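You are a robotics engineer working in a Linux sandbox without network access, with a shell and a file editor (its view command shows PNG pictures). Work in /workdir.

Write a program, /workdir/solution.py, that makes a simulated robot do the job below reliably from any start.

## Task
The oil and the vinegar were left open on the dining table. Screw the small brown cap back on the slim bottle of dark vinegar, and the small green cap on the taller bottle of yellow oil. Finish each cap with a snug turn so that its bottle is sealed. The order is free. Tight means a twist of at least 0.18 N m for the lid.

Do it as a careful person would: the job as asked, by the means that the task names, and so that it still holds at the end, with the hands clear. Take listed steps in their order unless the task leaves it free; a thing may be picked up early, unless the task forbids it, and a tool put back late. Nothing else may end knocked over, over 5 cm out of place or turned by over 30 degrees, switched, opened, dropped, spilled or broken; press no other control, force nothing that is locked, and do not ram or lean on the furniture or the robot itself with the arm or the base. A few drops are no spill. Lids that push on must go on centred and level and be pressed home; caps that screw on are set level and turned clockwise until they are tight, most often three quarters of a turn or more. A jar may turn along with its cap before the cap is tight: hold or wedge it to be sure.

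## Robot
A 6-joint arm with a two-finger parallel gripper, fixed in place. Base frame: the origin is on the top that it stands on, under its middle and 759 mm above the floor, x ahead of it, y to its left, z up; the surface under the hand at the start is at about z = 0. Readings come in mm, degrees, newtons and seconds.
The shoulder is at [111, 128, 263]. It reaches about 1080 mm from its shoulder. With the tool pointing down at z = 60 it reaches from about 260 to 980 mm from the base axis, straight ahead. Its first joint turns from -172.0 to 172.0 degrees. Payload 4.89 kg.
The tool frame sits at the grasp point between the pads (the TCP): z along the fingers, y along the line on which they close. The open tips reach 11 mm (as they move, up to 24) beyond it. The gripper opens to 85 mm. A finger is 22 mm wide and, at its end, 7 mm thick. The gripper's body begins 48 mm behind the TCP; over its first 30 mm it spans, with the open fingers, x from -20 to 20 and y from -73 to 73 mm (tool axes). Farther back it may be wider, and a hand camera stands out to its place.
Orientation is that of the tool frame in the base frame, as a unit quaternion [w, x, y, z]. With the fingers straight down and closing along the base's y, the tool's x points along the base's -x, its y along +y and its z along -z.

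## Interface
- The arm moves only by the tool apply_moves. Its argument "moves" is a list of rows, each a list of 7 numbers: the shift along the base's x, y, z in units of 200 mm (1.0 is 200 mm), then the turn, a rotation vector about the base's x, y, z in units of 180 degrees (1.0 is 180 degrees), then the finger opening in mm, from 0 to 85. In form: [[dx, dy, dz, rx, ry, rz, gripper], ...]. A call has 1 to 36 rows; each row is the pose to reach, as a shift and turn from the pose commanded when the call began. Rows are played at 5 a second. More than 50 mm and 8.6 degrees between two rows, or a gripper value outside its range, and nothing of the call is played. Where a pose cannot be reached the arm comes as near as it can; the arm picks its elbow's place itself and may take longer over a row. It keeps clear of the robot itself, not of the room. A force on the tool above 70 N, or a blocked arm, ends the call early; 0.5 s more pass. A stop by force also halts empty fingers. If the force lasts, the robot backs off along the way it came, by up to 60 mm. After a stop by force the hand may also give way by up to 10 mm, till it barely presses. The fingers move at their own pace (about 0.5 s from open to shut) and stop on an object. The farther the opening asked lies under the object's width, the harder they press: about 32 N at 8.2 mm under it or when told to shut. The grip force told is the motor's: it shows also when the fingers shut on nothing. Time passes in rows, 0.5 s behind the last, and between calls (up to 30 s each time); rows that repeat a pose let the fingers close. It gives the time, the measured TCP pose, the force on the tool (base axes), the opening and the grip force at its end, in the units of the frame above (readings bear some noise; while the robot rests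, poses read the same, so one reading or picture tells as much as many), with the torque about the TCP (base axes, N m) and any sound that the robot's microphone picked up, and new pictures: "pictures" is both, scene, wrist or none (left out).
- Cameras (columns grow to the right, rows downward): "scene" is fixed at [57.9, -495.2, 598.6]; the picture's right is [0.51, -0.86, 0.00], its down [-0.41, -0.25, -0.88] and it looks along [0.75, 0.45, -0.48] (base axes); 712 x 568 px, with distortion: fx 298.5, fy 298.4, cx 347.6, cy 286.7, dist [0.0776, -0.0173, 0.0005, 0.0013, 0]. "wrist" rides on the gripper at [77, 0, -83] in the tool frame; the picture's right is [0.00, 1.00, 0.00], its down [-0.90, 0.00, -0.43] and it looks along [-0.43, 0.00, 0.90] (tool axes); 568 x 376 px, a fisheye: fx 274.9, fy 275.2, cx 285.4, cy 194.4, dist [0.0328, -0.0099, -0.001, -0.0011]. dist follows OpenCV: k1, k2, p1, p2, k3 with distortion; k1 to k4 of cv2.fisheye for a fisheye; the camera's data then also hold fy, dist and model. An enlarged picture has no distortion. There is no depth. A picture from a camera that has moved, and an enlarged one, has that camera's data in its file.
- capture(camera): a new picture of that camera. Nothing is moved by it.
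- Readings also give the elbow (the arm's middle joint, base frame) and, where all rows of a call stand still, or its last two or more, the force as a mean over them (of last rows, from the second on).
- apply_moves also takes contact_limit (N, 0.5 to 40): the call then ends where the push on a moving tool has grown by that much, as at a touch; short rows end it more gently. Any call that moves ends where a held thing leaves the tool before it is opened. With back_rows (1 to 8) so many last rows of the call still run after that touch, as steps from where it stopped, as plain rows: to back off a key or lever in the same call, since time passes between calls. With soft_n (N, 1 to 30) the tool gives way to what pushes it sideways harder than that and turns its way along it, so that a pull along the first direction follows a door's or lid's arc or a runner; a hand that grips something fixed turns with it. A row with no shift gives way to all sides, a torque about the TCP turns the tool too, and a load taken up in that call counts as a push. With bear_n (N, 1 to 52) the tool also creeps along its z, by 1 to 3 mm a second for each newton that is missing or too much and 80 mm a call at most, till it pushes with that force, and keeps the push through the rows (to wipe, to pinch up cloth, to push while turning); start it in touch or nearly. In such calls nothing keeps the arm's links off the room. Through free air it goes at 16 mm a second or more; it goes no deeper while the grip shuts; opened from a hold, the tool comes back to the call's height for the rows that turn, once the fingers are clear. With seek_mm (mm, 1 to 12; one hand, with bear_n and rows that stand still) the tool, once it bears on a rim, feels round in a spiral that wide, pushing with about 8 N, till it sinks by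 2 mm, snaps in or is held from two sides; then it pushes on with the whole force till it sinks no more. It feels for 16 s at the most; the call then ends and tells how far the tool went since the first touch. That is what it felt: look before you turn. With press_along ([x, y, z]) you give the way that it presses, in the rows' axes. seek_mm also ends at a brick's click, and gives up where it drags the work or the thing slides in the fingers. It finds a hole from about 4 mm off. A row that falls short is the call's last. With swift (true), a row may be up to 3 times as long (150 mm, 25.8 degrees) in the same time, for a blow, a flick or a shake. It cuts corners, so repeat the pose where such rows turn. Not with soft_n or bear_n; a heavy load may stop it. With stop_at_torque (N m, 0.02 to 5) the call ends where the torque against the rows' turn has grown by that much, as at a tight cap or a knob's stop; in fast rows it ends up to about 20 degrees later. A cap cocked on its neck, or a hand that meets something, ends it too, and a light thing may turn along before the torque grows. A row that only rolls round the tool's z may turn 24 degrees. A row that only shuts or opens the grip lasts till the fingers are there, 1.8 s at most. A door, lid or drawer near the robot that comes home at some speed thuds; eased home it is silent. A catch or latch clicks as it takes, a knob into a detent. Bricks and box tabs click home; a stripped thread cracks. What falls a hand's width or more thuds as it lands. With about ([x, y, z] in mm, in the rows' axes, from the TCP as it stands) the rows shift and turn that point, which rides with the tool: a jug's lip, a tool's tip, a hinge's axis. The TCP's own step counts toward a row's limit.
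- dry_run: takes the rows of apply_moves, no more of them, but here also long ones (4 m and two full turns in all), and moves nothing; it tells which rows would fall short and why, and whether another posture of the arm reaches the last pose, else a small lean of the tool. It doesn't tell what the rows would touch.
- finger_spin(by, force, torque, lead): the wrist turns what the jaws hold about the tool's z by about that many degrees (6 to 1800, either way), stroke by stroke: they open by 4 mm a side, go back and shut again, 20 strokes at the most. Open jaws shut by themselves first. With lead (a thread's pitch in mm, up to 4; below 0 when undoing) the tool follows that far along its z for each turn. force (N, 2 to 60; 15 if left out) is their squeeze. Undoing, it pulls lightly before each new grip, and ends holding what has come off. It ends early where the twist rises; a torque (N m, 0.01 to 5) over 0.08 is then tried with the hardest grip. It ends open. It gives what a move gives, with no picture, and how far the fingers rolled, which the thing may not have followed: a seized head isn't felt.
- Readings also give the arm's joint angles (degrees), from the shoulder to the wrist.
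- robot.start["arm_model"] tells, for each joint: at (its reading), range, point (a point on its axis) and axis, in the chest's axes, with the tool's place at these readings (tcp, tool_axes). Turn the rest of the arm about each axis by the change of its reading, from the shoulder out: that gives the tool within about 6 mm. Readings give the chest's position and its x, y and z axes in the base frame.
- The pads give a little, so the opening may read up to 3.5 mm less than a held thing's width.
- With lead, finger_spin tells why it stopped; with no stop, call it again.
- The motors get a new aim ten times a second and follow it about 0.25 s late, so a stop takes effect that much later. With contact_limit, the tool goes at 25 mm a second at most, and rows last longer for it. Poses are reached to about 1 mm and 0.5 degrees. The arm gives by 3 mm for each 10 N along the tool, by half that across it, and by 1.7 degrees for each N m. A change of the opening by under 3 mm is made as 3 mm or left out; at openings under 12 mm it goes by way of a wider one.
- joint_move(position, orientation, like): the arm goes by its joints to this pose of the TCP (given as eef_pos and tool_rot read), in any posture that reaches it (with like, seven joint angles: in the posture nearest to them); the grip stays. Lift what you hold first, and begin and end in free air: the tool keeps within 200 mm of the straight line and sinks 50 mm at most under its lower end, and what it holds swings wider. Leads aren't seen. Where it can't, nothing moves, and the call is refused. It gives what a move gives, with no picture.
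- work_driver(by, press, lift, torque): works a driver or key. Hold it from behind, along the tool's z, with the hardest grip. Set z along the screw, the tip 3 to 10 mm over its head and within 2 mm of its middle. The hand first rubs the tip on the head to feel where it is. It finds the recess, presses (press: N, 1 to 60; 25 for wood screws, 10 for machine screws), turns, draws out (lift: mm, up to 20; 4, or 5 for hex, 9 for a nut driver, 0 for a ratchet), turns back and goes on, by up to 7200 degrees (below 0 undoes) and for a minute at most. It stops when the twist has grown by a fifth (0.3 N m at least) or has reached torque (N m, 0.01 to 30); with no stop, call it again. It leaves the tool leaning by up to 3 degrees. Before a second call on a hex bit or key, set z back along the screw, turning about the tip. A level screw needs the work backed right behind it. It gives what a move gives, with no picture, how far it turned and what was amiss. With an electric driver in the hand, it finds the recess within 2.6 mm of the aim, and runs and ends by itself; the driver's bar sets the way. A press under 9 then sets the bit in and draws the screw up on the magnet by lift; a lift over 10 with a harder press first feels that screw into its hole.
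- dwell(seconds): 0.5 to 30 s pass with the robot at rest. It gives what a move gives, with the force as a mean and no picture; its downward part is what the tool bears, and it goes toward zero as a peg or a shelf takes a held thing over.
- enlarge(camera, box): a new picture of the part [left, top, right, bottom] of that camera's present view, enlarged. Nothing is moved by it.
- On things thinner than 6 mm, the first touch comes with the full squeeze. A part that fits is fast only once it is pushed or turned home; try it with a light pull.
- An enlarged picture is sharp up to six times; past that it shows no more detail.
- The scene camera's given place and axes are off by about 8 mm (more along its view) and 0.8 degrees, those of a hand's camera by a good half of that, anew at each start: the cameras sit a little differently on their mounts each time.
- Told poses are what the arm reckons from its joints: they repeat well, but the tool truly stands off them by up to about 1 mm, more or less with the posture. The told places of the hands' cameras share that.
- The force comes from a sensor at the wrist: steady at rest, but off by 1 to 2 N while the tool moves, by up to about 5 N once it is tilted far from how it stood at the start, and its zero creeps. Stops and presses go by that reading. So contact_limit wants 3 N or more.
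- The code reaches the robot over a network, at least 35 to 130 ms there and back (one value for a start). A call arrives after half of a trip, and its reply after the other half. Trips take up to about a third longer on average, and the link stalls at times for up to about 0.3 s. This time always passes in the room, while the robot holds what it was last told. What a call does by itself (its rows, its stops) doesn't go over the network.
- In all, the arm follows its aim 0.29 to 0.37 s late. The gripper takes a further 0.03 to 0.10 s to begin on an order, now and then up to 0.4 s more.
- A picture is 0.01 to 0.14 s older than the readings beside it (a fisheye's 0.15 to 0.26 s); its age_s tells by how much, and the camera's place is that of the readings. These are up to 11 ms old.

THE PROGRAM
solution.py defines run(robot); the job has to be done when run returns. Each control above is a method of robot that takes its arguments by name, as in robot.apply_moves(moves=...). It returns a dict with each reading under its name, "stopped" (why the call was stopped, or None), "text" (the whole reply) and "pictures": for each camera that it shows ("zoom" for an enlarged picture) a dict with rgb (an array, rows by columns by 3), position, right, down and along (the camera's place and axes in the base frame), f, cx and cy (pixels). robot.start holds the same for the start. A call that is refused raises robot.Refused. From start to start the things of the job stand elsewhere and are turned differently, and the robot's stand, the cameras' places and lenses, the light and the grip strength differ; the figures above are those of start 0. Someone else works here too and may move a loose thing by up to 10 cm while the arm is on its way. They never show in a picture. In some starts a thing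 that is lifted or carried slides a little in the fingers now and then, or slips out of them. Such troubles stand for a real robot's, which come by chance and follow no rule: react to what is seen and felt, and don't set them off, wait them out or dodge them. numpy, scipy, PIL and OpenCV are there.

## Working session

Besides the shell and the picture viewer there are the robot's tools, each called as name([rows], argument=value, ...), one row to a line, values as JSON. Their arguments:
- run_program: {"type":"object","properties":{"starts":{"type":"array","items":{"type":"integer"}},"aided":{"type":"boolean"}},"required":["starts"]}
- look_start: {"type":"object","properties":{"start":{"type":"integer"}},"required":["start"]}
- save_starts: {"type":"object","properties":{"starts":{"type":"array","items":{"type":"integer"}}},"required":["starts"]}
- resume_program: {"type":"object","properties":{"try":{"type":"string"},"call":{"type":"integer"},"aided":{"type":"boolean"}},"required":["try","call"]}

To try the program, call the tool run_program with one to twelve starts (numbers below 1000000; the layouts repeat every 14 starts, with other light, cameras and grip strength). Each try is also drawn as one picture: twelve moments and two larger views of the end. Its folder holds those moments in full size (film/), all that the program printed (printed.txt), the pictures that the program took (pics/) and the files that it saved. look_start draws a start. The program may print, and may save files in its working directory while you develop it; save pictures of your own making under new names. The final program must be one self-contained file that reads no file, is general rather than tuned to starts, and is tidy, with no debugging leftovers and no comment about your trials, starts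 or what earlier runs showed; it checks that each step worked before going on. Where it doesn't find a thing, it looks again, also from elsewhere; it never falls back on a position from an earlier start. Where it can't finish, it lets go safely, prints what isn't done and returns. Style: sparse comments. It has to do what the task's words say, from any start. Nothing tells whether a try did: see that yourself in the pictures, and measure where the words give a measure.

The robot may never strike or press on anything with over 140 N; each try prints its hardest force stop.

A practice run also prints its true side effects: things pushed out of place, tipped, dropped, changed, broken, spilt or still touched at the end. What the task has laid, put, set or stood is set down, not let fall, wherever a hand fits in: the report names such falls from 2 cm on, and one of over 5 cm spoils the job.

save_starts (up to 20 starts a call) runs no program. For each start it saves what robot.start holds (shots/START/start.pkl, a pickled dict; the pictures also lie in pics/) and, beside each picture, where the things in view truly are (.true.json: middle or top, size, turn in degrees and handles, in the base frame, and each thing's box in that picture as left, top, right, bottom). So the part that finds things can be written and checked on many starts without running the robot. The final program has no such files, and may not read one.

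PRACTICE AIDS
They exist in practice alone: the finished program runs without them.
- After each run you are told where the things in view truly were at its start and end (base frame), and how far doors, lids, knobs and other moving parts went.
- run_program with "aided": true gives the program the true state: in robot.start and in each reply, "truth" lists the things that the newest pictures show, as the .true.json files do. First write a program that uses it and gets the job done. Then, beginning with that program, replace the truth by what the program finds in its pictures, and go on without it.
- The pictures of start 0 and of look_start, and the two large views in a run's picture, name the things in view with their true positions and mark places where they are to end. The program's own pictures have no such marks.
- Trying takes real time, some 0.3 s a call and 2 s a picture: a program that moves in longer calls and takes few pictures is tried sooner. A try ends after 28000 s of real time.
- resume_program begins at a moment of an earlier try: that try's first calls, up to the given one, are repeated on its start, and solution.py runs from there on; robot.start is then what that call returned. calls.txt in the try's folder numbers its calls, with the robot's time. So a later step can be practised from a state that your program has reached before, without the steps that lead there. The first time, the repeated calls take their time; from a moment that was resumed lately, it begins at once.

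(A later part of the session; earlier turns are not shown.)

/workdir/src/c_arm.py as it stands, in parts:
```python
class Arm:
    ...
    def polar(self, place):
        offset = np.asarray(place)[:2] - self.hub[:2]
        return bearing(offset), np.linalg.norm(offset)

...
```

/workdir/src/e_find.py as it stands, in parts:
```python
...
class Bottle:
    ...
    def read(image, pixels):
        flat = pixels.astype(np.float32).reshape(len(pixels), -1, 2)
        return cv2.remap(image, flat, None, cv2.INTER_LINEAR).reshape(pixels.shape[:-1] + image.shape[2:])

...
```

```bash
cd /workdir && cat src/g_eyes.py
```

```text
class Eyes:
    """Finds the bottles and caps with the hand camera and keeps their places."""

    # Azimuth from the table's middle, radius, height and roll of each look; more looks only if needed.
    ROUNDS = (((0, 560, 470, 0), (-8, 680, 440, -100), (0, 780, 430, 0), (8, 680, 440, 100)),
              ((22, 740, 430, 20), (22, 480, 430, 0), (-22, 480, 430, 0), (-22, 740, 430, -20)))

    def __init__(self, arm):
        self.arm = arm
        self.mount = np.zeros(6)
        self.places = {}
        self.frames = {bottle.cap: np.eye(3) for bottle in BOTTLES}  # z points to a cap's closed end
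        self.planner = Planner(arm, self.places)
        self.azimuth = None
        self.views = []
        self.mistaken = []

    def look(self):
        self.arm.stand(1)
        view = View(self.arm.robot.capture(camera="wrist")["pictures"]["wrist"], self.mount)
        view.hide_hand(*self.arm.pose, self.arm.state["width"])
        return view

    def zoom(self, view, point, size):
        """An enlarged view of so many mm round a point of the present view."""
        half = int(view.focal[0] * size / 2 / np.linalg.norm(point - view.place)) + 1
        limit = np.array(view.usable.shape[::-1]) - half - 1
        x, y = map(int, np.clip(view.project(point), half, limit))
        reply = self.arm.robot.enlarge(camera="wrist", box=[x - half, y - half, x + half, y + half])
        return View(reply["pictures"]["zoom"], self.mount)

    def look_from(self, azimuth, radius, z, roll):
        place = self.arm.around(azimuth, radius, z)
        self.arm.rise()
        poses = self.arm.route((place, self.planner.axes(place, roll, 0)))
        if poses:
            self.arm.must(self.arm.follow(poses))
        return self.look()

    def face_table(self):
        """Turns to the table, and gives the last view of it."""
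        views = [View(self.arm.robot.start["pictures"][camera]) for camera in ("scene", "wrist")]
        views[1].hide_hand(*self.arm.pose, self.arm.state["width"])
        for _ in range(4):
            azimuth = table_direction(views, self.arm)
            if len(views) > 2 and abs(azimuth - self.azimuth) <= 12:
                break
            self.azimuth = azimuth
            views.append(self.look_from(azimuth, *self.ROUNDS[0][0][1:]))
        return views[-1]

    def survey(self, things):
        """Looks over the table for these things."""
        first = self.azimuth is None
        views = [self.face_table()] if first else []
        for stations in self.ROUNDS:
            views += [self.look_from(self.azimuth + turned, *rest) for turned, *rest in stations[len(views) == 1:]]
            if first:
                matches = [(a, b, cloth_matches(a, b)) for a, b in combinations(views, 2)]
                calibrate(self.mount, [match for match in matches if len(match[2])])
            best = {thing: self.likeliest(thing, views) for thing in things}
            if all(score > 0.6 for _, score in best.values()):
                break
        self.views = views
        for thing, (place, score) in best.items():
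            self.places.pop(thing, None)
            if score > 0.25:
                self.places[thing] = place

    def likeliest(self, thing, views):
        options = [(None, 0.0)]
        for place, score in spot(thing, views, self.arm.around(self.azimuth, 650, 0), 600):
            doubts = sum(other is thing and np.linalg.norm(place - wrong) < 25 for other, wrong in self.mistaken)
            if 240 < self.arm.polar(place)[1] < 1100:
                options.append((place, score - 0.2 * doubts))
        return max(options, key=lambda option: option[1])

    def free_spots(self, cap):
        """Places with bare cloth all round that are easy to reach, the best first."""
        floor = plane(self.arm.around(self.azimuth, 650, 0), 500, 4.0, 0.0)
        score = sum(cloth_share(self.views, floor, disc(0, radius, 4.0)) for radius in (35, 140))
        score *= band(np.linalg.norm(floor[..., :2] - self.arm.hub[:2], axis=-1), 560, 740, 150)
        for thing, place in self.places.items():
            if thing is not cap:
                score *= band(np.linalg.norm(floor[..., :2] - place, axis=-1), 160, np.inf, 150)
        score -= np.linalg.norm(floor[..., :2] - self.arm.place[:2], axis=-1) / 4000
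        return [at(place, cap.height / 2) for place, _ in summits(floor, score, 20, 1.45)[:5]]

    def place_of(self, thing):
        if thing not in self.places:
            raise Failed(f"the {thing.name} was not found")
        return self.places[thing]

    def missing(self, thing):
        self.mistaken.append((thing, self.places[thing]))
        return Failed(f"the {thing.name} is not where it was seen")

    def check_bottles(self, view):
        """Fails if a bottle has left its place under this view, or has come to stand there."""
        def plain(bottle, point):
            z, radius = bottle.patch
            return tilt(unit(at(point, z) - view.place)) < 40 and view.sees(plane(point, radius, 4, z)).all()

        for bottle, place in ((b, self.places[b]) for b in BOTTLES if b in self.places):
            found = spot(bottle, [view], view.place, 400)
            if all(np.linalg.norm(point - place) > 25 for point, _ in found):
                if plain(bottle, place) or any(score > 0.45 and plain(bottle, point) for point, score in found):
                    raise Failed(f"the {bottle.name} has been moved")

    def hover(self, bottle, lean=None):
        """Brings the hand over the place where a bottle was seen, and gives its axes."""
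        place = self.place_of(bottle)
        lean = lean or self.planner.least_lean(bottle, place)
        axes = self.planner.axes(place, self.planner.roll_over(bottle, place, lean), lean)
        self.arm.travel(at(place, bottle.top + HOVER + 25), axes)
        return axes

    def mouth(self, bottle, lean):
        """Hovers over a bottle till two looks agree about its mouth, and gives the last view."""
        place, axes = self.place_of(bottle), self.hover(bottle, lean)
        for count in range(4):
            view = self.look()
            found, score = find_mouth(bottle, self.zoom(view, at(place, bottle.top - 6), 75), view.white(), place)
            if score < 0.7:
                break
            if count and np.linalg.norm(found - place) < 2:
                self.places[bottle] = found
                return view
            place = found
            self.arm.must(self.arm.move(at(place, bottle.top + HOVER), axes))
        raise self.missing(bottle)

    def cap(self, cap, view, centre, axes, spread, held=False):
        """Centre and axes of a cap near this pose, or None."""
        zoom = self.zoom(view, centre, 2 * cap.radius + 4 * max(spread[:3]) + 14)
        *pose, share = fit_cap(cap, zoom, view.white(), centre, axes, spread, held)
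        note('fit', round(share, 2))
        return pose if share > 0.65 else None

    def lying(self, cap):
        """Centre and axes of a cap on the table, as last seen."""
        frame = self.frames[cap]
        return at(self.place_of(cap), cap.radius if on_side(frame) else cap.height / 2), frame

    def inspect(self, cap, view):
        """Notes just where a cap under the hand lies, and whether upright, upside down or on its side."""
        place = self.places[cap]
        zoom, white = self.zoom(view, at(place, 12), 2 * cap.radius + 50), view.white()
        flat = [(cap.height / 2, turn([roll, 0, 0]), (8, 8, 0.01, 0.01)) for roll in (0, 180)]
        edgeways = [(cap.radius, turn([90, 0, 0]) @ turn([0, yaw, 0]), (8, 0.01, 8, 46)) for yaw in (0, 180)]
        fits = []
        for z, frame, spread in flat + edgeways:
            fits.append(fit_cap(cap, zoom, white, at(place, z), frame, spread))
            if fits[-1][2] > 0.9:
                break
        note('shares', *[int(100 * fit[2]) for fit in fits])
        centre, frame, share = max(fits, key=lambda fit: fit[2])
        if share < 0.6:
            raise self.missing(cap)
        facing = np.sign(frame[:, 2] @ (zoom.place - centre))
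        if hollow(cap, zoom, white, centre, facing * frame[:, 2]) == (facing > 0):
            frame = frame @ turn([0, 180, 0])
        self.places[cap], self.frames[cap] = centre[:2], frame

    def capped(self, bottle):
        """Tells whether a bottle under the hand has its cap on, and notes its place."""
        centre = at(self.place_of(bottle), bottle.top - 4)
        found = self.cap(bottle.cap, self.look(), centre, np.eye(3), (8, 8, 0.4, 0.01))
        note('capped', found and (found[0] - centre).round(1))
        if found:
            self.places[bottle] = found[0][:2]
        return bool(found)
```

```bash
cd /workdir && cat src/h_job.py; cat build.py use_dev.sh res.sh; cat dev_run.py
```

```text
class Job:
    SINK = 11.5  # how far a cap drops over the neck before its thread starts
    LEAD = 4.0 / 360
    RUNNING, SNUG, MOST = 0.1, 0.2, 0.42  # torques in N m

    def __init__(self, robot):
        self.arm = Arm(robot)
        self.eyes = Eyes(self.arm)
        self.planner = self.eyes.planner
        self.cap, self.lean = None, 0  # the cap that was picked up last, and the hand's lean at that time
        self.held = None  # its centre and axes in the tool frame while it is carried
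        self.turned = {}  # for each bottle that has its cap on, how far that was turned
        self.free = 0.0  # the turn that is left in this stroke
        self.idle_torque = 0.0

    def run(self):
        undone = list(BOTTLES)
        for _ in range(2):
            undone = [bottle for bottle in undone if not self.close(bottle)]
        if self.held:
            self.tries(self.lay_down, self.lean)
        for bottle in undone:
            print(f"Not done: the {bottle.cap.name} is not tight on the {bottle.name}.")
        if not undone:
            print("Both bottles are sealed.")

    def close(self, bottle):
        for attempt in range(5):
            if self.tries(self.attempt, bottle, attempt > 0):
                return True
            self.tries(self.back_off, bottle)
        return False

    def tries(self, step, *arguments):
        try:
            step(*arguments)
            return True
        except (Failed, self.arm.robot.Refused) as problem:
            print(f"Trouble: {problem}.")
            return False

    def attempt(self, bottle, again):
        if again or bottle not in self.eyes.places:
            self.survey()
        if self.held:
            self.lay_down(self.lean)
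        if bottle in self.turned:
            self.eyes.hover(bottle)
            if not self.eyes.capped(bottle):
                del self.turned[bottle]
                self.survey()
        if bottle not in self.turned:
            self.pick(bottle)
            self.seat(bottle)
        self.screw(bottle)
        self.arm.must(self.arm.move(self.arm.place + 35 * UP))
        if not self.eyes.capped(bottle):
            raise Failed(f"the {bottle.cap.name} is not seen on its bottle")
        self.arm.rise()

    def back_off(self, bottle):
        """Gets clear after a failed step; a carried cap stays in the hand."""
        arm = self.arm
        if arm.state["width"] < 15:
            self.held = None
        if not self.held:
            if bottle in self.turned and not arm.opening:
                self.release(bottle)
            arm.grip(max(arm.opening, bottle.cap.opening))
        if arm.place[2] < 200:
            arm.move(self.planner.above(*arm.pose))
        elif arm.place[2] < SAFE_Z:
            arm.move(arm.place + 35 * UP)

    def survey(self):
        self.eyes.survey([*BOTTLES, *(bottle.cap for bottle in BOTTLES if bottle not in self.turned)])

    def come_over(self, cap, centres, frame, leans):
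        """Goes over the first of these places of a cap to which the hand can come down, and gives that pose."""
        arm, planner = self.arm, self.planner
        arm.rise()
        for centre in centres:
            for place, axes in planner.picks(cap, centre, frame, leans)[:24:2]:
                route = arm.route((planner.above(place, axes), axes), [(place, axes)])
                if route:
                    arm.must(arm.follow(route))
                    return place, axes
        raise Failed(f"there is no room for the hand round the {cap.name}")

    def pick(self, bottle):
        """Takes a cap upright from the table; one that has fallen over is turned a quarter at a time."""
        arm, eyes, cap = self.arm, self.eyes, bottle.cap
        azimuth, radius = arm.polar(eyes.place_of(cap))
        arm.opening = cap.opening
        eyes.check_bottles(eyes.look_from(azimuth, np.clip(radius - 60, 400, 780), 430, 0))
        least = self.planner.least_lean(bottle, eyes.place_of(bottle))
        for _ in range(8):
            upright = eyes.frames[cap][2, 2] > 0.5
            pose = self.approach(cap, range(least, TAKE_LEAN + 1, 5) if upright else [TAKE_LEAN])
            if pose:
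                self.take(cap, *pose)
                if upright:
                    return
                self.lay_down(LAY_LEAN)
        raise Failed(f"the {cap.name} could not be set upright")

    def approach(self, cap, leans):
        """Comes down for a close look at a cap. Gives the pose for taking it, or None if it lies otherwise."""
        arm, eyes, planner = self.arm, self.eyes, self.planner
        centre, expected = eyes.lying(cap)
        place, axes = self.come_over(cap, [centre], expected, leans)
        eyes.check_bottles(eyes.look())
        arm.must(arm.move(planner.above(place, axes, LOOK_Z), axes))
        eyes.inspect(cap, eyes.look())
        centre, frame = eyes.lying(cap)
        exact = grip_place(centre, frame, axes)
        note('lies', frame[:, 2].round(2), (exact - place).round(1), round(tilt(axes[:, 2])))
        if frame[:, 2] @ expected[:, 2] > 0.97:
            if np.linalg.norm(exact - place) < 2 or planner.room(exact, axes, cap.opening) > -np.inf:
                return exact, axes
        arm.must(arm.move(planner.above(place, axes), axes))
        return None

    def take(self, cap, place, axes):
        arm, planner = self.arm, self.planner
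        centre, frame = self.eyes.lying(cap)
        arm.settle(planner.above(place, axes, place[2] + 32), axes)
        if not arm.move(place, axes, step=5, contact_limit=5) and arm.place[2] > place[2] + 5:
            raise Failed(f"something is in the way of the {cap.name}")
        if not self.grips(cap):
            raise Failed(f"the {cap.name} was not gripped")
        note('grip', arm.state["gripper_force"], round(tilt(axes[:, 2])))
        if not on_side(frame):
            frame = turn((bearing(axes[:, 1]) - 90) * UP) @ frame
        self.cap, self.lean = cap, round(tilt(axes[:, 2]))
        self.held = (centre - arm.place) @ arm.axes, arm.axes.T @ frame
        arm.must(arm.move(planner.above(place, axes)))

    def grips(self, cap):
        return abs(self.arm.grip(0) - 2 * cap.radius + 1) < 2.5

    def lay_down(self, lean):
        """Lays the carried cap on a free part of the table."""
        arm, planner, cap = self.arm, self.planner, self.cap
        place, axes = self.come_over(cap, self.eyes.free_spots(cap), np.eye(3), [lean])
        arm.must(arm.move(planner.above(place, axes, place[2] + 35), axes))
        arm.move(at(arm.place, place[2] - 12), axes, step=4, contact_limit=4)
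        self.eyes.places[cap] = (arm.place + arm.axes @ self.held[0])[:2]
        self.eyes.frames[cap] = arm.axes @ self.held[1]
        arm.grip(cap.opening)
        self.held = None
        arm.must(arm.move(arm.place + 30 * UP))
        arm.must(arm.move(planner.above(*arm.pose)))

    def see_held(self, cap, view):
        """Measures the cap in the hand, and gives the middle of its lower edge and its axis."""
        arm = self.arm
        found = self.eyes.cap(cap, view, arm.place + arm.axes @ self.held[0], arm.axes @ self.held[1],
                              (2, 0.6, 6, 8), held=True)
        if not found or arm.state["width"] < 15:
            raise Failed(f"the {cap.name} is not seen in the hand")
        centre, frame = found
        self.held = (centre - arm.place) @ arm.axes, arm.axes.T @ frame
        return centre - frame[:, 2] * cap.height / 2, frame[:, 2]

    def seat(self, bottle):
        """Sets the carried cap over the neck, and lets go once a picture shows that it has sunk."""
        arm, eyes, cap = self.arm, self.eyes, bottle.cap
        for touches in (10, 20, 30):
            edge, axis = self.see_held(cap, eyes.mouth(bottle, self.lean))
            if self.feel_for_mouth(bottle, *self.level(bottle, edge, axis), touches):
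                edge, axis = self.see_held(cap, eyes.look())
                note('seat', round(bottle.top - edge[2], 1), round(tilt(axis), 1))
                if bottle.top - edge[2] > 7:
                    eyes.places[bottle] = (edge - arm.axes[:, 1] * self.held[0][1])[:2]
                    arm.grip(cap.opening)
                    self.held = None
                    self.turned[bottle] = 0.0
                    return
            arm.must(arm.move(arm.place + 25 * UP))
        raise Failed(f"the {cap.name} does not go over the neck")

    def level(self, bottle, edge, axis):
        """The pose of the hand in which the carried cap lies level on the rim of a bottle."""
        arm, mouth = self.arm, at(self.eyes.places[bottle], bottle.top)
        for left in (0.0, 3.0, 6.0):
            share = 0.0 if tilt(axis) <= max(left, 4.0) else 1 - left / tilt(axis)
            righting = turn(share * tilt(axis) * unit(np.cross(axis, UP) + 1e-9))
            place, axes = mouth + righting @ (arm.place - edge), righting @ arm.axes
            if self.planner.reaches(place + 15 * UP, axes) and tilt(axes[:, 2]) < 40:
                note('held', self.held[0].round(1), round(tilt(axis), 1), round(share, 1))
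                return place, axes
        raise Failed(f"the {bottle.cap.name} lies askew in the hand")

    def feel_for_mouth(self, bottle, place, axes, touches):
        """Lowers the cap lightly, each time where the mouth is likeliest, and tells whether it sank."""
        arm = self.arm
        offsets = plane((0, 0), 5, 0.2, 0)
        odds = (1 + (offsets ** 2).sum(-1) / 3) ** -2.5
        arm.must(arm.move(place + 15 * UP, axes))
        for count in range(touches):
            aim = place + offsets.reshape(-1, 3)[np.argmax(cv2.GaussianBlur(odds, (0, 0), 2))]
            arm.must(arm.move(aim + 4 * UP, axes))
            if arm.move(aim - (self.SINK + 12) * UP, axes, step=4, contact_limit=3):
                raise self.eyes.missing(bottle)
            if place[2] - arm.place[2] > 3:
                arm.press(8)
            if place[2] - arm.place[2] > 7:
                note('pecks', count, (arm.place - place).round(1))
                return True
            missed = np.linalg.norm(offsets - at(arm.place - place, 0), axis=-1)
            odds *= 1 - 0.85 * band(missed, 0, 0.5, 0.6)
            arm.must(arm.move(at(arm.place, place[2] + 4), axes))
        return False

    def release(self, bottle):
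        self.arm.press(2, 8)
        self.arm.grip(bottle.cap.opening)

    def regrip(self, bottle, sense):
        """Takes the cap on a bottle anew, with the wrist wound back."""
        arm = self.arm
        if not arm.opening:
            self.release(bottle)
        place = at(self.eyes.places[bottle], bottle.top + 14.5 - self.LEAD * np.clip(self.turned[bottle], 0, 270))
        lean, *ends = self.planner.stroke(bottle, place)
        first, last = ends[::sense]
        arm.settle(place, self.planner.axes(place, first, lean))
        self.idle_torque = arm.torque
        if not self.grips(bottle.cap):
            raise Failed(f"the {bottle.cap.name} was not gripped on its bottle")
        self.free = last - first

    def wind(self, bottle, angle, force, torque):
        """Turns the cap by up to this angle while its bottle is held down, and tells whether the torque rose."""
        arm, sense = self.arm, int(np.sign(angle))
        while sense * angle > 1:
            if arm.opening or sense * self.free < 20:
                self.regrip(bottle, sense)
            arm.press(force, 6)
            step = sense * min(abs(angle), abs(self.free), 110)
            slack = np.clip(sense * (self.idle_torque - arm.torque), 0, 0.1)
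            done, rose = arm.twist(step, force, torque + slack)
            self.turned[bottle] += done
            self.free -= done
            angle -= step
            if rose:
                note('rose', torque, round(self.turned[bottle]))
                return True
        return False

    def screw(self, bottle):
        """Runs the cap down, turns it till the torque shows that it is tight, and a little further."""
        for _ in range(6):
            before = self.turned[bottle]
            if not self.wind(bottle, 540, 16, self.RUNNING):
                raise Failed(f"the {bottle.cap.name} turns without getting tight")
            # The push keeps the bottle from turning along; the pads carry about as much as they squeeze.
            force = min(self.arm.state["gripper_force"], 28.0)
            if self.turned[bottle] > 150:
                if self.wind(bottle, 35, force, self.SNUG):
                    self.wind(bottle, 24, force, self.MOST)
                    note('firm', force, round(self.turned[bottle]), round(self.arm.place[2] - bottle.top, 1))
                    self.release(bottle)
                    note('done')
                    return
            elif self.turned[bottle] < before + 15:
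                # It binds early: back it off and start the thread anew.
                self.wind(bottle, -self.turned[bottle] - 30, 6, self.SNUG)
                self.turned[bottle] = 0.0
            self.release(bottle)
        raise Failed(f"the {bottle.cap.name} does not get tight")


def run(robot):
    Job(robot).run()
import glob,re
s=''.join(open(f).read() for f in sorted(glob.glob('/workdir/src/*.py')))
s=''.join(l for l in s.splitlines(True) if not l.strip().startswith('note('))
compile(s,'solution.py','exec'); open('/workdir/solution.py','w').write(s); print(len(s.splitlines()),'lines; longest',max(map(len,s.splitlines())))
printf "import sys; sys.path.insert(0,'/workdir')\nfrom dev_run import make\nrun=make()\n" > /workdir/solution.py
#!/bin/bash
# notes of the last run batch (or of batch $1); $2 = regex of lines to leave out
n=${1:-$(ls /workdir/runs | tail -1 | cut -d_ -f1)}
for d in /workdir/runs/${n}_*; do echo "== $(basename $d | cut -c10-): $(grep -Ev "^(fit|capped|Both${2:+|$2})" $d/notes.txt | sed "s/  */ /g; s/stopped in row//; s/; the commanded pose is now the measured one//; s/'//g; s/\.0\b//g" | tr '\n' '|' | cut -c1-${3:-900})"; done
# dev wrapper: logs truth beside what the program does
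from dev_common import *
import io, contextlib
def make(patch=None):
    ns=load(); import sol
    def run(robot):
        log=open('log.txt','w'); notes=open('notes.txt','w'); sol.print=lambda *a:(print(*a),print(*a,file=log),print(*a,file=notes)); T={}; first={}; job=[None]; data=[]
        class Spy:
            Refused=robot.Refused; start=robot.start
            def __getattr__(s,name):
                def f(**kw):
                    r=getattr(robot,name)(**kw); old={k:v['centre'] for k,v in T.items()}; truth(r,T)
                    if name=='apply_moves':
                        with contextlib.redirect_stdout(log): show(str(len(kw['moves']))+''.join(k[0] for k in kw if k!='moves'),r)
                        log.flush()
                    if name in('capture','enlarge'):
                        a=job[0].arm; data.append(dict(kind=name,pic=list(r['pictures'].values())[0],place=a.place,axes=a.axes,width=a.state['width'],truth=dict(T),mount=job[0].eyes.mount.copy(),clock=a.state.get('clock')))
                    for k in old:
                        if np.linalg.norm(np.subtract(old[k],T[k]['centre'])[:2])>15 and np.linalg.norm(np.subtract(T[k]['centre'],job[0].arm.place if 'eef_pos' not in r else r['eef_pos']))>60 and T[k]['centre'][2]<200:
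                            sol.print('MOVED',k,old[k],T[k]['centre'],T[k]['tilt'],r.get('clock'))
                    return r
                return f
        def note(tag,*a):
            extra=''
            if T and tag in('seat','rose','firm','done','held'):
                p=job[0].arm.place
                for c,b in (('brown','vinegar'),('green','oil')):
                    if c in T and b in T and np.hypot(*(np.array(T[c]['centre'])-p)[:2])<30:
                        rel=T[c]['yaw']-T[b]['yaw']
                        if tag=='held': extra=f"true {((np.array(T[c]['centre'])-p)@job[0].arm.axes).round(1)} t{T[c]['tilt']}"
                        elif tag=='seat': first[c]=rel,T[b]['yaw']; extra=f"{c} z{T[c]['centre'][2]:.0f} t{T[c]['tilt']}"
                        elif c in first: extra=f"true {(first[c][0]-rel)%360:.0f} b{ns['wrap'](T[b]['yaw']-first[c][1]):.0f}"
            print(tag,*a,extra,file=log); print(tag,*a,extra,file=notes); notes.flush()
        sol.note=note
        truth(robot.start,T)
        job[0]=sol.Job(Spy())
        try:
            if patch: patch(job[0],T)
            else: job[0].run()
            if T: print('END',{k:(v['centre'][2],v['tilt']) for k,v in T.items()},file=notes); notes.flush()
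            a=job[0].arm; a.rise(); az=job[0].eyes.azimuth
            for z in (az-75*np.sign(az or 1),):
                p=a.around(z,400,600); a.follow(a.way(a.pose,(p,sol.tool_axes(a.yaw_for(p,0),30)),swing=True)); robot.capture(camera='wrist')
        finally: pickle.dump(data,open('data.pkl','wb'))
    return run
```

```bash
cd /workdir && python - <<'E'
import re
p='src/g_eyes.py'; s=open(p).read()
s=s.replace("""            if 240 < self.arm.polar(place)[1] < 1100:
                options.append((place, score - 0.2 * doubts))
""","""            strayed = thing in BOTTLES and np.linalg.norm(place - self.places.get(thing, place)) > 200
            if 240 < self.arm.polar(place)[1] < 1100:
                options.append((place, score - 0.2 * (doubts + strayed)))
""")
s=s.replace("return pose if share > 0.65 else None","return pose if share > (0.55 if held else 0.65) else None")
open(p,'w').write(s)
E
awk 'length>120{print FILENAME": "FNR": "length}' src/*.py; bash use_dev.sh; cat solution.py; ls runs | tail -8; cat exp_drop.py
```

```text
import sys; sys.path.insert(0,'/workdir')
from dev_run import make
run=make()
032_start78
032_start79
032_start80
032_start81
032_start82
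032_start83
033_start81
033_start82
# practice only: lets each cap fall late in its first carry; the job then has to recover
import sys; sys.path.insert(0,'/workdir')
from dev_run import *
def patch(job,T):
    import sol
    rng=np.random.default_rng(int(abs(job.arm.place[0])*10)); arm,eyes,pl=job.arm,job.eyes,job.planner
    travel=arm.travel; left={sol.BROWN:2,sol.GREEN:1}; looks=[]; insp=eyes.inspect; survey=job.survey
    def inspect(cap,view):
        n=cap.name.split()[0]; prior=eyes.places[cap].copy()
        zoom=eyes.zoom(view,sol.at(prior,12),2*cap.radius+50)
        looks.append(dict(cap=n,zoom=zoom.__dict__,white=view.white(),prior=prior,truth=dict(T.get(n,{}))))
        pickle.dump(looks,open('looks.pkl','wb'))
        insp(cap,view); sol.note('truth',T[n]['tilt'],np.linalg.norm(np.array(T[n]['centre'])-eyes.lying(cap)[0]).round(1))
    eyes.inspect=inspect
    def drop(place,axes):
        if not job.held or not left[job.cap]: return travel(place,axes)
        left[job.cap]-=1; arm.rise(); poses=arm.route((place,axes))
        i=max(1,len(poses)-rng.integers(0,4)); rows=arm.rows(poses+poses[-1:],arm.pose)
        for r in rows[i-1:]: r[-1]=60.
        arm.play(rows[:36]); arm.grip(60); job.held=None; n=job.cap.name.split()[0]; T[n]=dict(T[n],tilt='?'); last[0]=job.cap
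        raise sol.Failed('DROP')
    last=[None]
    def surv():
        survey()
        if last[0]:
            cap=last[0]; last[0]=None; t=T[cap.name.split()[0]]; c=np.array(t['centre'])
            q=min(('vinegar','oil'),key=lambda q:np.linalg.norm(c[:2]-T[q]['centre'][:2])); d=c[:2]-T[q]['centre'][:2]; az,r=arm.polar(T[q]['centre'])
            sol.note('LANDED',cap.name[:5],'z',c[2],'tilt',t['tilt'],q[:3],int(np.linalg.norm(d)),'dir',int(sol.wrap(sol.bearing(d)-az)),'r',int(r),'err',cap in eyes.places and np.linalg.norm(eyes.places[cap]-c[:2]).round())
    arm.travel=drop; job.survey=surv; sol.print=lambda *a:sol.note('>',*a) if 'DROP' not in a[0] and 'MOVED' not in a[0] else None
    job.run()
run=make(patch)
```

run_program(starts=[82,64,81,37], aided=true)

```text
start 82: the program ran to its end; ended at 221 s after 144 calls; force stops 0; side effects: none; picture: runs/034_start82/film.png
truly, at the start (base frame, mm): condiment bottle middle [169.0, 780.0, 117.0], turned -68.0 degrees; vegetable oil bottle middle [47.0, 867.0, 137.0], turned -111.0 degrees; lid middle [220.0, 570.0, 9.0], turned -90.0 degrees
truly, at the end (base frame, mm): condiment bottle middle [170.0, 778.0, 117.0], turned -85.0 degrees; vegetable oil bottle middle [48.0, 868.0, 137.0], turned -103.0 degrees
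truly, parts that move: wednesday evening lid turns from 0 (shut) to 85 (open) degrees: -0 at the start, -0 to -0 on the way, -0 at the end; tuesday evening lid turns from 0 (shut) to 85 (open) degrees: -0 at the start, -0 to -0 on the way, -0 at the end; monday evening lid turns from 0 (shut) to 85 (open) degrees: -0 at the start, -0 to -0 on the way, -0 at the end; wednesday morning lid turns from 0 (shut) to 85 (open) degrees: -0 at the start, -0 to -0 on the way, -0 at the end; friday evening lid turns from 0 (shut) to 85 (open) degrees: -0 at the start, -0 to -0 on the way, -0 at the end; thursday evening lid turns from 0 (shut) to 85 (open) degrees: -0 at the start, -0 to -0 on the way, -0 at the end; saturday evening lid turns from 0 (shut) to 85 (open) degrees: -0 at the start, -0 to -0 on the way, -0 at the end; sunday evening lid turns from 0 (shut) to 85 (open) degrees: -0 at the start, -0 to -0 on the way, -0 at the end
Both bottles are sealed.

start 64: the program ran to its end; ended at 202 s after 140 calls; force stops 0; side effects: none; picture: runs/034_start64/film.png
truly, at the start (base frame, mm): condiment bottle middle [701.0, -189.0, 117.0], turned -151.0 degrees; vegetable oil bottle middle [929.0, -53.0, 137.0], turned 93.0 degrees
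truly, at the end (base frame, mm): condiment bottle middle [701.0, -189.0, 117.0], turned -163.0 degrees; vegetable oil bottle middle [928.0, -53.0, 137.0], turned 85.0 degrees
truly, parts that move: saturday evening lid turns from 0 (shut) to 85 (open) degrees: -0 at the start, -0 to -0 on the way, -0 at the end; friday evening lid turns from 0 (shut) to 85 (open) degrees: -0 at the start, -0 to -0 on the way, -0 at the end; sunday evening lid turns from 0 (shut) to 85 (open) degrees: -0 at the start, -0 to -0 on the way, -0 at the end; thursday evening lid turns from 0 (shut) to 85 (open) degrees: -0 at the start, -0 to -0 on the way, -0 at the end; wednesday evening lid turns from 0 (shut) to 85 (open) degrees: -0 at the start, -0 to -0 on the way, -0 at the end; tuesday evening lid turns from 0 (shut) to 85 (open) degrees: -0 at the start, -0 to -0 on the way, -0 at the end; monday evening lid turns from 0 (shut) to 85 (open) degrees: -0 at the start, -0 to -0 on the way, -0 at the end; saturday morning lid turns from 0 (shut) to 85 (open) degrees: -0 at the start, -0 to -0 on the way, -0 at the end
Both bottles are sealed.

start 81: the program ran to its end; ended at 212 s after 143 calls; force stops 0; side effects: none; picture: runs/034_start81/film.png
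truly, at the start (base frame, mm): condiment bottle middle [109.0, 885.0, 117.0], turned -122.0 degrees; vegetable oil bottle middle [60.0, 780.0, 137.0], turned 171.0 degrees; pomegranate middle [-10.0, 350.0, 44.0], turned -70.0 degrees; persimmon middle [-78.0, 389.0, 31.0], turned -90.0 degrees
truly, at the end (base frame, mm): condiment bottle middle [110.0, 885.0, 117.0], turned -137.0 degrees; vegetable oil bottle middle [60.0, 779.0, 137.0], turned 172.0 degrees
truly, parts that move: monday evening lid turns from 0 (shut) to 85 (open) degrees: -0 at the start, -0 to -0 on the way, -0 at the end; tuesday evening lid turns from 0 (shut) to 85 (open) degrees: -0 at the start, -0 to -0 on the way, -0 at the end; wednesday evening lid turns from 0 (shut) to 85 (open) degrees: -0 at the start, -0 to -0 on the way, -0 at the end; thursday evening lid turns from 0 (shut) to 85 (open) degrees: -0 at the start, -0 to -0 on the way, -0 at the end; friday evening lid turns from 0 (shut) to 85 (open) degrees: -0 at the start, -0 to -0 on the way, -0 at the end; saturday evening lid turns from 0 (shut) to 85 (open) degrees: -0 at the start, -0 to -0 on the way, -0 at the end; monday morning lid turns from 0 (shut) to 85 (open) degrees: -0 at the start, -0 to -0 on the way, -0 at the end; tuesday morning lid turns from 0 (shut) to 85 (open) degrees: -0 at the start, -0 to -0 on the way, -0 at the end
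Both bottles are sealed.

start 37: the program ran to its end; ended at 190 s after 136 calls; force stops 0; side effects: none; picture: runs/034_start37/film.png
truly, at the start (base frame, mm): condiment bottle middle [163.0, 859.0, 117.0], turned 80.0 degrees; vegetable oil bottle middle [191.0, 673.0, 137.0], turned -30.0 degrees; pomegranate middle [-10.0, 350.0, 44.0], turned -70.0 degrees; feijoa middle [-10.0, 428.0, 21.0], turned 180.0 degrees; persimmon middle [57.0, 389.0, 30.0], turned -41.0 degrees; persimmon middle [-78.0, 389.0, 31.0], turned -90.0 degrees
truly, at the end (base frame, mm): condiment bottle middle [164.0, 858.0, 117.0], turned 84.0 degrees; vegetable oil bottle middle [191.0, 672.0, 137.0], turned -27.0 degrees
truly, parts that move: tuesday evening lid turns from 0 (shut) to 85 (open) degrees: -0 at the start, -0 to -0 on the way, -0 at the end; wednesday evening lid turns from 0 (shut) to 85 (open) degrees: -0 at the start, -0 to -0 on the way, -0 at the end; monday evening lid turns from 0 (shut) to 85 (open) degrees: -0 at the start, -0 to -0 on the way, -0 at the end; thursday evening lid turns from 0 (shut) to 85 (open) degrees: -0 at the start, -0 to -0 on the way, -0 at the end; friday evening lid turns from 0 (shut) to 85 (open) degrees: -0 at the start, -0 to -0 on the way, -0 at the end; saturday evening lid turns from 0 (shut) to 85 (open) degrees: -0 at the start, -0 to -0 on the way, -0 at the end; sunday evening lid turns from 0 (shut) to 85 (open) degrees: -0 at the start, -0 to -0 on the way, -0 at the end; tuesday morning lid turns from 0 (shut) to 85 (open) degrees: -0 at the start, -0 to -0 on the way, -0 at the end
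Both bottles are sealed.
```

```bash
cd /workdir && bash res.sh 034 "" 1200
```

```text
== 37: shares 94 |hollow 0.95 |lies [-0. 0. 1.] [ 0.7 -0.3 0. ] 5 |grip 30.9 5 |held [ 0.2 0.5 19.4] 0.6 0 true [ 1.3 -0.3 18.7] t1|pecks 1 [ 0.5 -0.4 -11.8] |seat 12.4 0.3 brown z231 t0|rose 0.1 250 true 253 b3|rose 0.2 256 true 263 b7|firm 28 279 6.7 true 271 b4|done true 271 b4|shares 100 |hollow 0.95 |lies [-0. 0. 1.] [-0.9 -0.9 0. ] 15 |grip 30.9 15 |held [ 0.8 0.9 20. ] 1.1 0 true [ 1.3 -0.2 18.9] t1|pecks 0 [ 0.1 0.2 -11.8] |seat 12.2 1 green z271 t0|rose 0.1 256 true 253 b0|rose 0.2 260 true 261 b4|rose 0.42 273 true 270 b3|firm 28 273 10.2 true 270 b3|done true 270 b3|END {vinegar: (117, 0), oil: (137, 0), brown: (228, 0), green: (268, 0)}|
== 64: shares 93 |hollow 1.06 |lies [-0. 0. 1.] [-1.7 0.5 0. ] 10 |grip 19.7 10 |held [ 1.5 1.1 19.6] 0.3 0 true [ 0.7 0.6 18.8] t0|pecks 0 [ 0.1 0.7 -12.3] |seat 12.4 1.2 brown z231 t0|rose 0.1 248 true 252 b3|rose 0.2 254 true 260 b6|firm 19.9 277 9.9 true 264 b-12|done true 264 b-12|shares 96 |hollow 0.83 |lies [0. 0. 1.] [-0.9 -0.7 0. ] 5 |grip 19.6 5 |held [ 0.9 0.8 19.6] 0.6 0 true [ 0.4 0.1 19.5] t0|pecks 0 [ -0.1 -0.4 -12.2] |seat 12.1 0.1 green z271 t0|rose 0.1 248 true 248 b1|rose 0.2 257 true 260 b4|firm 19.6 280 10.5 true 269 b-8|done true 269 b-8|END {vinegar: (117, 0), oil: (137, 0), brown: (228, 0), green: (268, 0)}|
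== 81: shares 97 |hollow 1.03 |lies [-0. 0. 1.] [ 0.4 -0.4 0. ] 8 |grip 24 8 |held [ 0.8 0.9 19.7] 1.1 0 true [ 1.9 -0.1 18.5] t0|pecks 0 [ 0.5 -0.1 -12.2] |seat 12.5 0.1 brown z231 t0|rose 0.1 252 true 254 b5|rose 0.2 269 true 261 b-5|firm 24.2 293 6 true 271 b-15|done true 270 b-16|shares 100 |hollow 0.9 |lies [0. 0. 1.] [-1.6 -0. 0. ] 5 |grip 24.1 5 |held [ 0.2 1.3 20.4] 0.4 0 true [ 0.7 0.3 19.9] t0|pecks 0 [ 0.2 0.3 -12.7] |seat 12.4 0.6 green z271 t0|rose 0.1 251 true 250 b1|rose 0.2 259 true 259 b5|firm 23.4 281 6.9 true 271 b1|done true 271 b1|END {vinegar: (117, 0), oil: (137, 0), brown: (228, 0), green: (268, 0)}|
== 82: shares 97 |hollow 0.94 |lies [-0. 0. 1.] [1.3 0.4 0. ] 5 |grip 21 5 |held [ 0.5 0.6 20.1] 0.8 0 true [ 1. -0.1 19.7] t0|pecks 0 [ 0.2 0. -12.2] |seat 12.6 0.3 brown z231 t0|rose 0.1 255 true 255 b1|rose 0.2 269 true 260 b-2|firm 20.6 293 7.4 true 265 b-17|done true 265 b-17|shares 98 |hollow 0.91 |lies [0. 0. 1.] [-0.7 0.2 0. ] 5 |grip 20.6 5 |held [-0.2 0.7 19.9] 0.3 0 true [ 0.4 0.1 19. ] t0|pecks 0 [ 0.1 -0.1 -12.2] |seat 12.3 1 green z271 t0|rose 0.1 251 true 253 b3|rose 0.2 254 true 256 b8|firm 21.1 277 9 true 267 b8|done true 267 b8|END {vinegar: (117, 0), oil: (137, 0), green: (268, 0), brown: (228, 0)}|
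```

```bash
cd /workdir && python build.py && cp solution.py fallback_v2.py && awk 'length>120{print FILENAME": "FNR": "length": "$0}' solution.py
```

```text
1187 lines; longest 119
```

run_program(starts=[102,103,104,105,106,107,108])

```text
start 102: the program ran to its end; ended at 218 s after 150 calls; force stops 0; side effects: none; picture: runs/035_start102/film.png
truly, at the start (base frame, mm): condiment bottle middle [587.0, -205.0, 117.0], turned 7.0 degrees; vegetable oil bottle middle [821.0, -450.0, 137.0], turned 174.0 degrees
truly, at the end (base frame, mm): condiment bottle middle [586.0, -205.0, 117.0], turned -8.0 degrees; vegetable oil bottle middle [822.0, -451.0, 137.0], turned 171.0 degrees; lid middle [822.0, -451.0, 268.0], turned -142.0 degrees; lid middle [586.0, -205.0, 228.0], turned -141.0 degrees
truly, parts that move: sunday evening lid turns from 0 (shut) to 85 (open) degrees: -0 at the start, -0 to -0 on the way, -0 at the end; saturday evening lid turns from 0 (shut) to 85 (open) degrees: -0 at the start, -0 to -0 on the way, -0 at the end; friday evening lid turns from 0 (shut) to 85 (open) degrees: -0 at the start, -0 to -0 on the way, -0 at the end; thursday evening lid turns from 0 (shut) to 85 (open) degrees: -0 at the start, -0 to -0 on the way, -0 at the end; wednesday evening lid turns from 0 (shut) to 85 (open) degrees: -0 at the start, -0 to -0 on the way, -0 at the end; sunday morning lid turns from 0 (shut) to 85 (open) degrees: -0 at the start, -0 to -0 on the way, -0 at the end; saturday morning lid turns from 0 (shut) to 85 (open) degrees: -0 at the start, -0 to -0 on the way, -0 at the end; tuesday evening lid turns from 0 (shut) to 85 (open) degrees: -0 at the start, -0 to -0 on the way, -0 at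 the end
Both bottles are sealed.

start 103: the program ran to its end; ended at 199 s after 138 calls; force stops 0; side effects: none; picture: runs/035_start103/film.png
truly, at the start (base frame, mm): condiment bottle middle [309.0, -551.0, 117.0], turned 96.0 degrees; vegetable oil bottle middle [268.0, -861.0, 137.0], turned -79.0 degrees; persimmon middle [510.0, -170.0, 29.0], turned -98.0 degrees; feijoa middle [578.0, -211.0, 21.0], turned 120.0 degrees; pomegranate middle [510.0, -250.0, 44.0], turned 110.0 degrees
truly, at the end (base frame, mm): condiment bottle middle [308.0, -550.0, 117.0], turned 88.0 degrees; vegetable oil bottle middle [270.0, -860.0, 137.0], turned -86.0 degrees; lid middle [270.0, -860.0, 268.0], turned 163.0 degrees; lid middle [308.0, -550.0, 228.0], turned -176.0 degrees
truly, parts that move: sunday evening lid turns from 0 (shut) to 85 (open) degrees: -0 at the start, -0 to -0 on the way, -0 at the end; saturday evening lid turns from 0 (shut) to 85 (open) degrees: -0 at the start, -0 to -0 on the way, -0 at the end; friday evening lid turns from 0 (shut) to 85 (open) degrees: -0 at the start, -0 to -0 on the way, -0 at the end; thursday evening lid turns from 0 (shut) to 85 (open) degrees: -0 at the start, -0 to -0 on the way, -0 at the end; sunday morning lid turns from 0 (shut) to 85 (open) degrees: -0 at the start, -0 to -0 on the way, -0 at the end; wednesday evening lid turns from 0 (shut) to 85 (open) degrees: -0 at the start, -0 to -0 on the way, -0 at the end; saturday morning lid turns from 0 (shut) to 85 (open) degrees: -0 at the start, -0 to -0 on the way, -0 at the end; friday morning lid turns from 0 (shut) to 85 (open) degrees: -0 at the start, -0 to -0 on the way, -0 at the end
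Both bottles are sealed.

start 104: the program ran to its end; ended at 199 s after 138 calls; force stops 0; side effects: none; picture: runs/035_start104/film.png
truly, at the start (base frame, mm): condiment bottle middle [236.0, 790.0, 117.0], turned 171.0 degrees; vegetable oil bottle middle [76.0, 878.0, 137.0], turned 65.0 degrees; persimmon middle [57.0, 389.0, 30.0], turned -41.0 degrees; pomegranate middle [-10.0, 350.0, 44.0], turned -70.0 degrees
truly, at the end (base frame, mm): condiment bottle middle [237.0, 790.0, 117.0], turned 162.0 degrees; vegetable oil bottle middle [76.0, 879.0, 137.0], turned 61.0 degrees; lid middle [76.0, 879.0, 268.0], turned 10.0 degrees; lid middle [237.0, 790.0, 228.0], turned -2.0 degrees; tuesday evening lid middle [-96.0, 864.0, 19.0], turned to -0.0 degrees (shut 0.0, open 85.0); monday evening lid middle [-96.0, 896.0, 19.0], turned to -0.0 degrees (shut 0.0, open 85.0); wednesday evening lid middle [-96.0, 832.0, 19.0], turned to -0.0 degrees (shut 0.0, open 85.0); thursday evening lid middle [-96.0, 800.0, 19.0], turned to -0.0 degrees (shut 0.0, open 85.0); friday evening lid middle [-96.0, 768.0, 19.0], turned to -0.0 degrees (shut 0.0, open 85.0); tuesday morning lid middle [-143.0, 864.0, 19.0], turned to -0.0 degrees (shut 0.0, open 85.0); monday morning lid middle [-143.0, 896.0, 19.0], turned to -0.0 degrees (shut 0.0, open 85.0); saturday evening lid middle [-96.0, 736.0, 19.0], turned to -0.0 degrees (shut 0.0, open 85.0); wednesday morning lid middle [-143.0, 832.0, 19.0], turned to -0.0 degrees (shut 0.0, open 85.0); weekly pill box middle [-120.0, 800.0, 9.0], turned -90.0 degrees; thursday morning lid middle [-143.0, 800.0, 19.0], turned to -0.0 degrees (shut 0.0, open 85.0); sunday evening lid middle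 [-96.0, 704.0, 19.0], turned to -0.0 degrees (shut 0.0, open 85.0)
truly, parts that move: thursday evening lid turns from 0 (shut) to 85 (open) degrees: -0 at the start, -0 to -0 on the way, -0 at the end; friday evening lid turns from 0 (shut) to 85 (open) degrees: -0 at the start, -0 to -0 on the way, -0 at the end; wednesday evening lid turns from 0 (shut) to 85 (open) degrees: -0 at the start, -0 to -0 on the way, -0 at the end; saturday evening lid turns from 0 (shut) to 85 (open) degrees: -0 at the start, -0 to -0 on the way, -0 at the end; tuesday evening lid turns from 0 (shut) to 85 (open) degrees: -0 at the start, -0 to -0 on the way, -0 at the end; sunday evening lid turns from 0 (shut) to 85 (open) degrees: -0 at the start, -0 to -0 on the way, -0 at the end; monday evening lid turns from 0 (shut) to 85 (open) degrees: -0 at the start, -0 to -0 on the way, -0 at the end; thursday morning lid turns from 0 (shut) to 85 (open) degrees: -0 at the start, -0 to -0 on the way, -0 at the end
Both bottles are sealed.

start 105: the program ran to its end; ended at 195 s after 132 calls; force stops 0; side effects: none; picture: runs/035_start105/film.png
truly, at the start (base frame, mm): condiment bottle middle [159.0, -757.0, 117.0], turned 21.0 degrees; vegetable oil bottle middle [251.0, -490.0, 137.0], turned -109.0 degrees; persimmon middle [393.0, -439.0, 30.0], turned 139.0 degrees; pomegranate middle [460.0, -400.0, 44.0], turned 110.0 degrees
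truly, at the end (base frame, mm): condiment bottle middle [159.0, -757.0, 117.0], turned 14.0 degrees; vegetable oil bottle middle [251.0, -490.0, 137.0], turned -101.0 degrees; lid middle [251.0, -490.0, 268.0], turned 95.0 degrees; lid middle [159.0, -757.0, 228.0], turned 101.0 degrees; persimmon middle [393.0, -439.0, 30.0], turned 139.0 degrees; feijoa middle [392.0, -361.0, 21.0], turned -120.0 degrees; pomegranate middle [460.0, -400.0, 44.0], turned 110.0 degrees; feijoa middle [460.0, -478.0, 21.0], turned 0.0 degrees; fruit platter middle [460.0, -400.0, 12.0], turned 90.0 degrees; persimmon middle [460.0, -320.0, 29.0], turned -98.0 degrees; persimmon middle [528.0, -439.0, 31.0], turned 90.0 degrees; feijoa middle [528.0, -361.0, 21.0], turned 120.0 degrees
truly, parts that move: sunday evening lid turns from 0 (shut) to 85 (open) degrees: -0 at the start, -0 to -0 on the way, -0 at the end; saturday evening lid turns from 0 (shut) to 85 (open) degrees: -0 at the start, -0 to -0 on the way, -0 at the end; friday evening lid turns from 0 (shut) to 85 (open) degrees: -0 at the start, -0 to -0 on the way, -0 at the end; thursday evening lid turns from 0 (shut) to 85 (open) degrees: -0 at the start, -0 to -0 on the way, -0 at the end; sunday morning lid turns from 0 (shut) to 85 (open) degrees: -0 at the start, -0 to -0 on the way, -0 at the end
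Both bottles are sealed.

start 106: the program ran to its end; ended at 215 s after 147 calls; force stops 0; side effects: none; picture: runs/035_start106/film.png
truly, at the start (base frame, mm): condiment bottle middle [701.0, -189.0, 117.0], turned -151.0 degrees; vegetable oil bottle middle [929.0, -53.0, 137.0], turned 93.0 degrees
truly, at the end (base frame, mm): condiment bottle middle [700.0, -189.0, 117.0], turned -164.0 degrees; vegetable oil bottle middle [929.0, -53.0, 137.0], turned 100.0 degrees; lid middle [929.0, -53.0, 268.0], turned -65.0 degrees; lid middle [700.0, -189.0, 228.0], turned -173.0 degrees; monday evening lid middle [846.0, 146.0, 19.0], turned to -0.0 degrees (shut 0.0, open 85.0); medicine saucer middle [980.0, 150.0, 9.0], turned 180.0 degrees; tuesday evening lid middle [814.0, 146.0, 19.0], turned to -0.0 degrees (shut 0.0, open 85.0); wednesday evening lid middle [782.0, 146.0, 19.0], turned to -0.0 degrees (shut 0.0, open 85.0); monday morning lid middle [846.0, 193.0, 19.0], turned to -0.0 degrees (shut 0.0, open 85.0); thursday evening lid middle [750.0, 146.0, 19.0], turned to -0.0 degrees (shut 0.0, open 85.0); tuesday morning lid middle [814.0, 193.0, 19.0], turned to -0.0 degrees (shut 0.0, open 85.0); wednesday morning lid middle [782.0, 193.0, 19.0], turned to -0.0 degrees (shut 0.0, open 85.0); friday evening lid middle [718.0, 146.0, 19.0], turned to -0.0 degrees (shut 0.0, open 85.0); weekly pill box middle [750.0, 170.0, 9.0], turned 180.0 degrees; thursday morning lid middle [750.0, 193.0, 19.0], turned to -0.0 degrees (shut 0.0, open 85.0); saturday evening lid middle [686.0, 146.0, 19.0], turned to -0.0 degrees (shut 0.0, open 85.0)
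truly, parts that move: saturday evening lid turns from 0 (shut) to 85 (open) degrees: -0 at the start, -0 to -0 on the way, -0 at the end; friday evening lid turns from 0 (shut) to 85 (open) degrees: -0 at the start, -0 to -0 on the way, -0 at the end; sunday evening lid turns from 0 (shut) to 85 (open) degrees: -0 at the start, -0 to -0 on the way, -0 at the end; thursday evening lid turns from 0 (shut) to 85 (open) degrees: -0 at the start, -0 to -0 on the way, -0 at the end; wednesday evening lid turns from 0 (shut) to 85 (open) degrees: -0 at the start, -0 to -0 on the way, -0 at the end; tuesday evening lid turns from 0 (shut) to 85 (open) degrees: -0 at the start, -0 to -0 on the way, -0 at the end; monday evening lid turns from 0 (shut) to 85 (open) degrees: -0 at the start, -0 to -0 on the way, -0 at the end; saturday morning lid turns from 0 (shut) to 85 (open) degrees: -0 at the start, -0 to -0 on the way, -0 at the end
Both bottles are sealed.

start 107: the program ran to its end; ended at 184 s after 129 calls; force stops 0; side effects: none; picture: runs/035_start107/film.png
truly, at the start (base frame, mm): condiment bottle middle [163.0, 859.0, 117.0], turned 80.0 degrees; vegetable oil bottle middle [191.0, 673.0, 137.0], turned -30.0 degrees
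truly, at the end (base frame, mm): condiment bottle middle [162.0, 858.0, 117.0], turned 63.0 degrees; vegetable oil bottle middle [191.0, 673.0, 137.0], turned -32.0 degrees; lid middle [191.0, 673.0, 268.0], turned -22.0 degrees; lid middle [162.0, 858.0, 228.0], turned -30.0 degrees; sunday evening lid middle [-96.0, 704.0, 19.0], turned to -0.0 degrees (shut 0.0, open 85.0); saturday evening lid middle [-96.0, 736.0, 19.0], turned to -0.0 degrees (shut 0.0, open 85.0); friday evening lid middle [-96.0, 768.0, 19.0], turned to -0.0 degrees (shut 0.0, open 85.0); persimmon middle [57.0, 389.0, 30.0], turned -41.0 degrees; thursday evening lid middle [-96.0, 800.0, 19.0], turned to -0.0 degrees (shut 0.0, open 85.0); feijoa middle [-10.0, 428.0, 21.0], turned 180.0 degrees
truly, parts that move: tuesday evening lid turns from 0 (shut) to 85 (open) degrees: -0 at the start, -0 to -0 on the way, -0 at the end; wednesday evening lid turns from 0 (shut) to 85 (open) degrees: -0 at the start, -0 to -0 on the way, -0 at the end; monday evening lid turns from 0 (shut) to 85 (open) degrees: -0 at the start, -0 to -0 on the way, -0 at the end; thursday evening lid turns from 0 (shut) to 85 (open) degrees: -0 at the start, -0 to -0 on the way, -0 at the end; friday evening lid turns from 0 (shut) to 85 (open) degrees: -0 at the start, -0 to -0 on the way, -0 at the end; monday morning lid turns from 0 (shut) to 85 (open) degrees: -0 at the start, -0 to -0 on the way, -0 at the end; saturday evening lid turns from 0 (shut) to 85 (open) degrees: -0 at the start, -0 to -0 on the way, -0 at the end; sunday evening lid turns from 0 (shut) to 85 (open) degrees: -0 at the start, -0 to -0 on the way, -0 at the end
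Both bottles are sealed.

start 108: the program ran to its end; ended at 204 s after 142 calls; force stops 0; side effects: none; picture: runs/035_start108/film.png
truly, at the start (base frame, mm): condiment bottle middle [807.0, -161.0, 117.0], turned -92.0 degrees; vegetable oil bottle middle [924.0, -145.0, 137.0], turned 16.0 degrees
truly, at the end (base frame, mm): condiment bottle middle [807.0, -161.0, 117.0], turned -100.0 degrees; vegetable oil bottle middle [925.0, -146.0, 137.0], turned 11.0 degrees; lid middle [925.0, -146.0, 268.0], turned -81.0 degrees; lid middle [807.0, -161.0, 228.0], turned -91.0 degrees; monday evening lid middle [896.0, 96.0, 19.0], turned to -0.0 degrees (shut 0.0, open 85.0); tuesday evening lid middle [864.0, 96.0, 19.0], turned to -0.0 degrees (shut 0.0, open 85.0); wednesday evening lid middle [832.0, 96.0, 19.0], turned to -0.0 degrees (shut 0.0, open 85.0); thursday evening lid middle [800.0, 96.0, 19.0], turned to -0.0 degrees (shut 0.0, open 85.0); medicine saucer middle [1030.0, 100.0, 9.0], turned 180.0 degrees; friday evening lid middle [768.0, 96.0, 19.0], turned to -0.0 degrees (shut 0.0, open 85.0); monday morning lid middle [896.0, 143.0, 19.0], turned to -0.0 degrees (shut 0.0, open 85.0); tuesday morning lid middle [864.0, 143.0, 19.0], turned to -0.0 degrees (shut 0.0, open 85.0); wednesday morning lid middle [832.0, 143.0, 19.0], turned to -0.0 degrees (shut 0.0, open 85.0); saturday evening lid middle [736.0, 96.0, 19.0], turned to -0.0 degrees (shut 0.0, open 85.0); weekly pill box middle [800.0, 120.0, 9.0], turned 180.0 degrees; thursday morning lid middle [800.0, 143.0, 19.0], turned to -0.0 degrees (shut 0.0, open 85.0)
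truly, parts that move: thursday evening lid turns from 0 (shut) to 85 (open) degrees: -0 at the start, -0 to -0 on the way, -0 at the end; wednesday evening lid turns from 0 (shut) to 85 (open) degrees: -0 at the start, -0 to -0 on the way, -0 at the end; friday evening lid turns from 0 (shut) to 85 (open) degrees: -0 at the start, -0 to -0 on the way, -0 at the end; tuesday evening lid turns from 0 (shut) to 85 (open) degrees: -0 at the start, -0 to -0 on the way, -0 at the end; saturday evening lid turns from 0 (shut) to 85 (open) degrees: -0 at the start, -0 to -0 on the way, -0 at the end; monday evening lid turns from 0 (shut) to 85 (open) degrees: -0 at the start, -0 to -0 on the way, -0 at the end; sunday evening lid turns from 0 (shut) to 85 (open) degrees: -0 at the start, -0 to -0 on the way, -0 at the end; thursday morning lid turns from 0 (shut) to 85 (open) degrees: -0 at the start, -0 to -0 on the way, -0 at the end
Both bottles are sealed.
```

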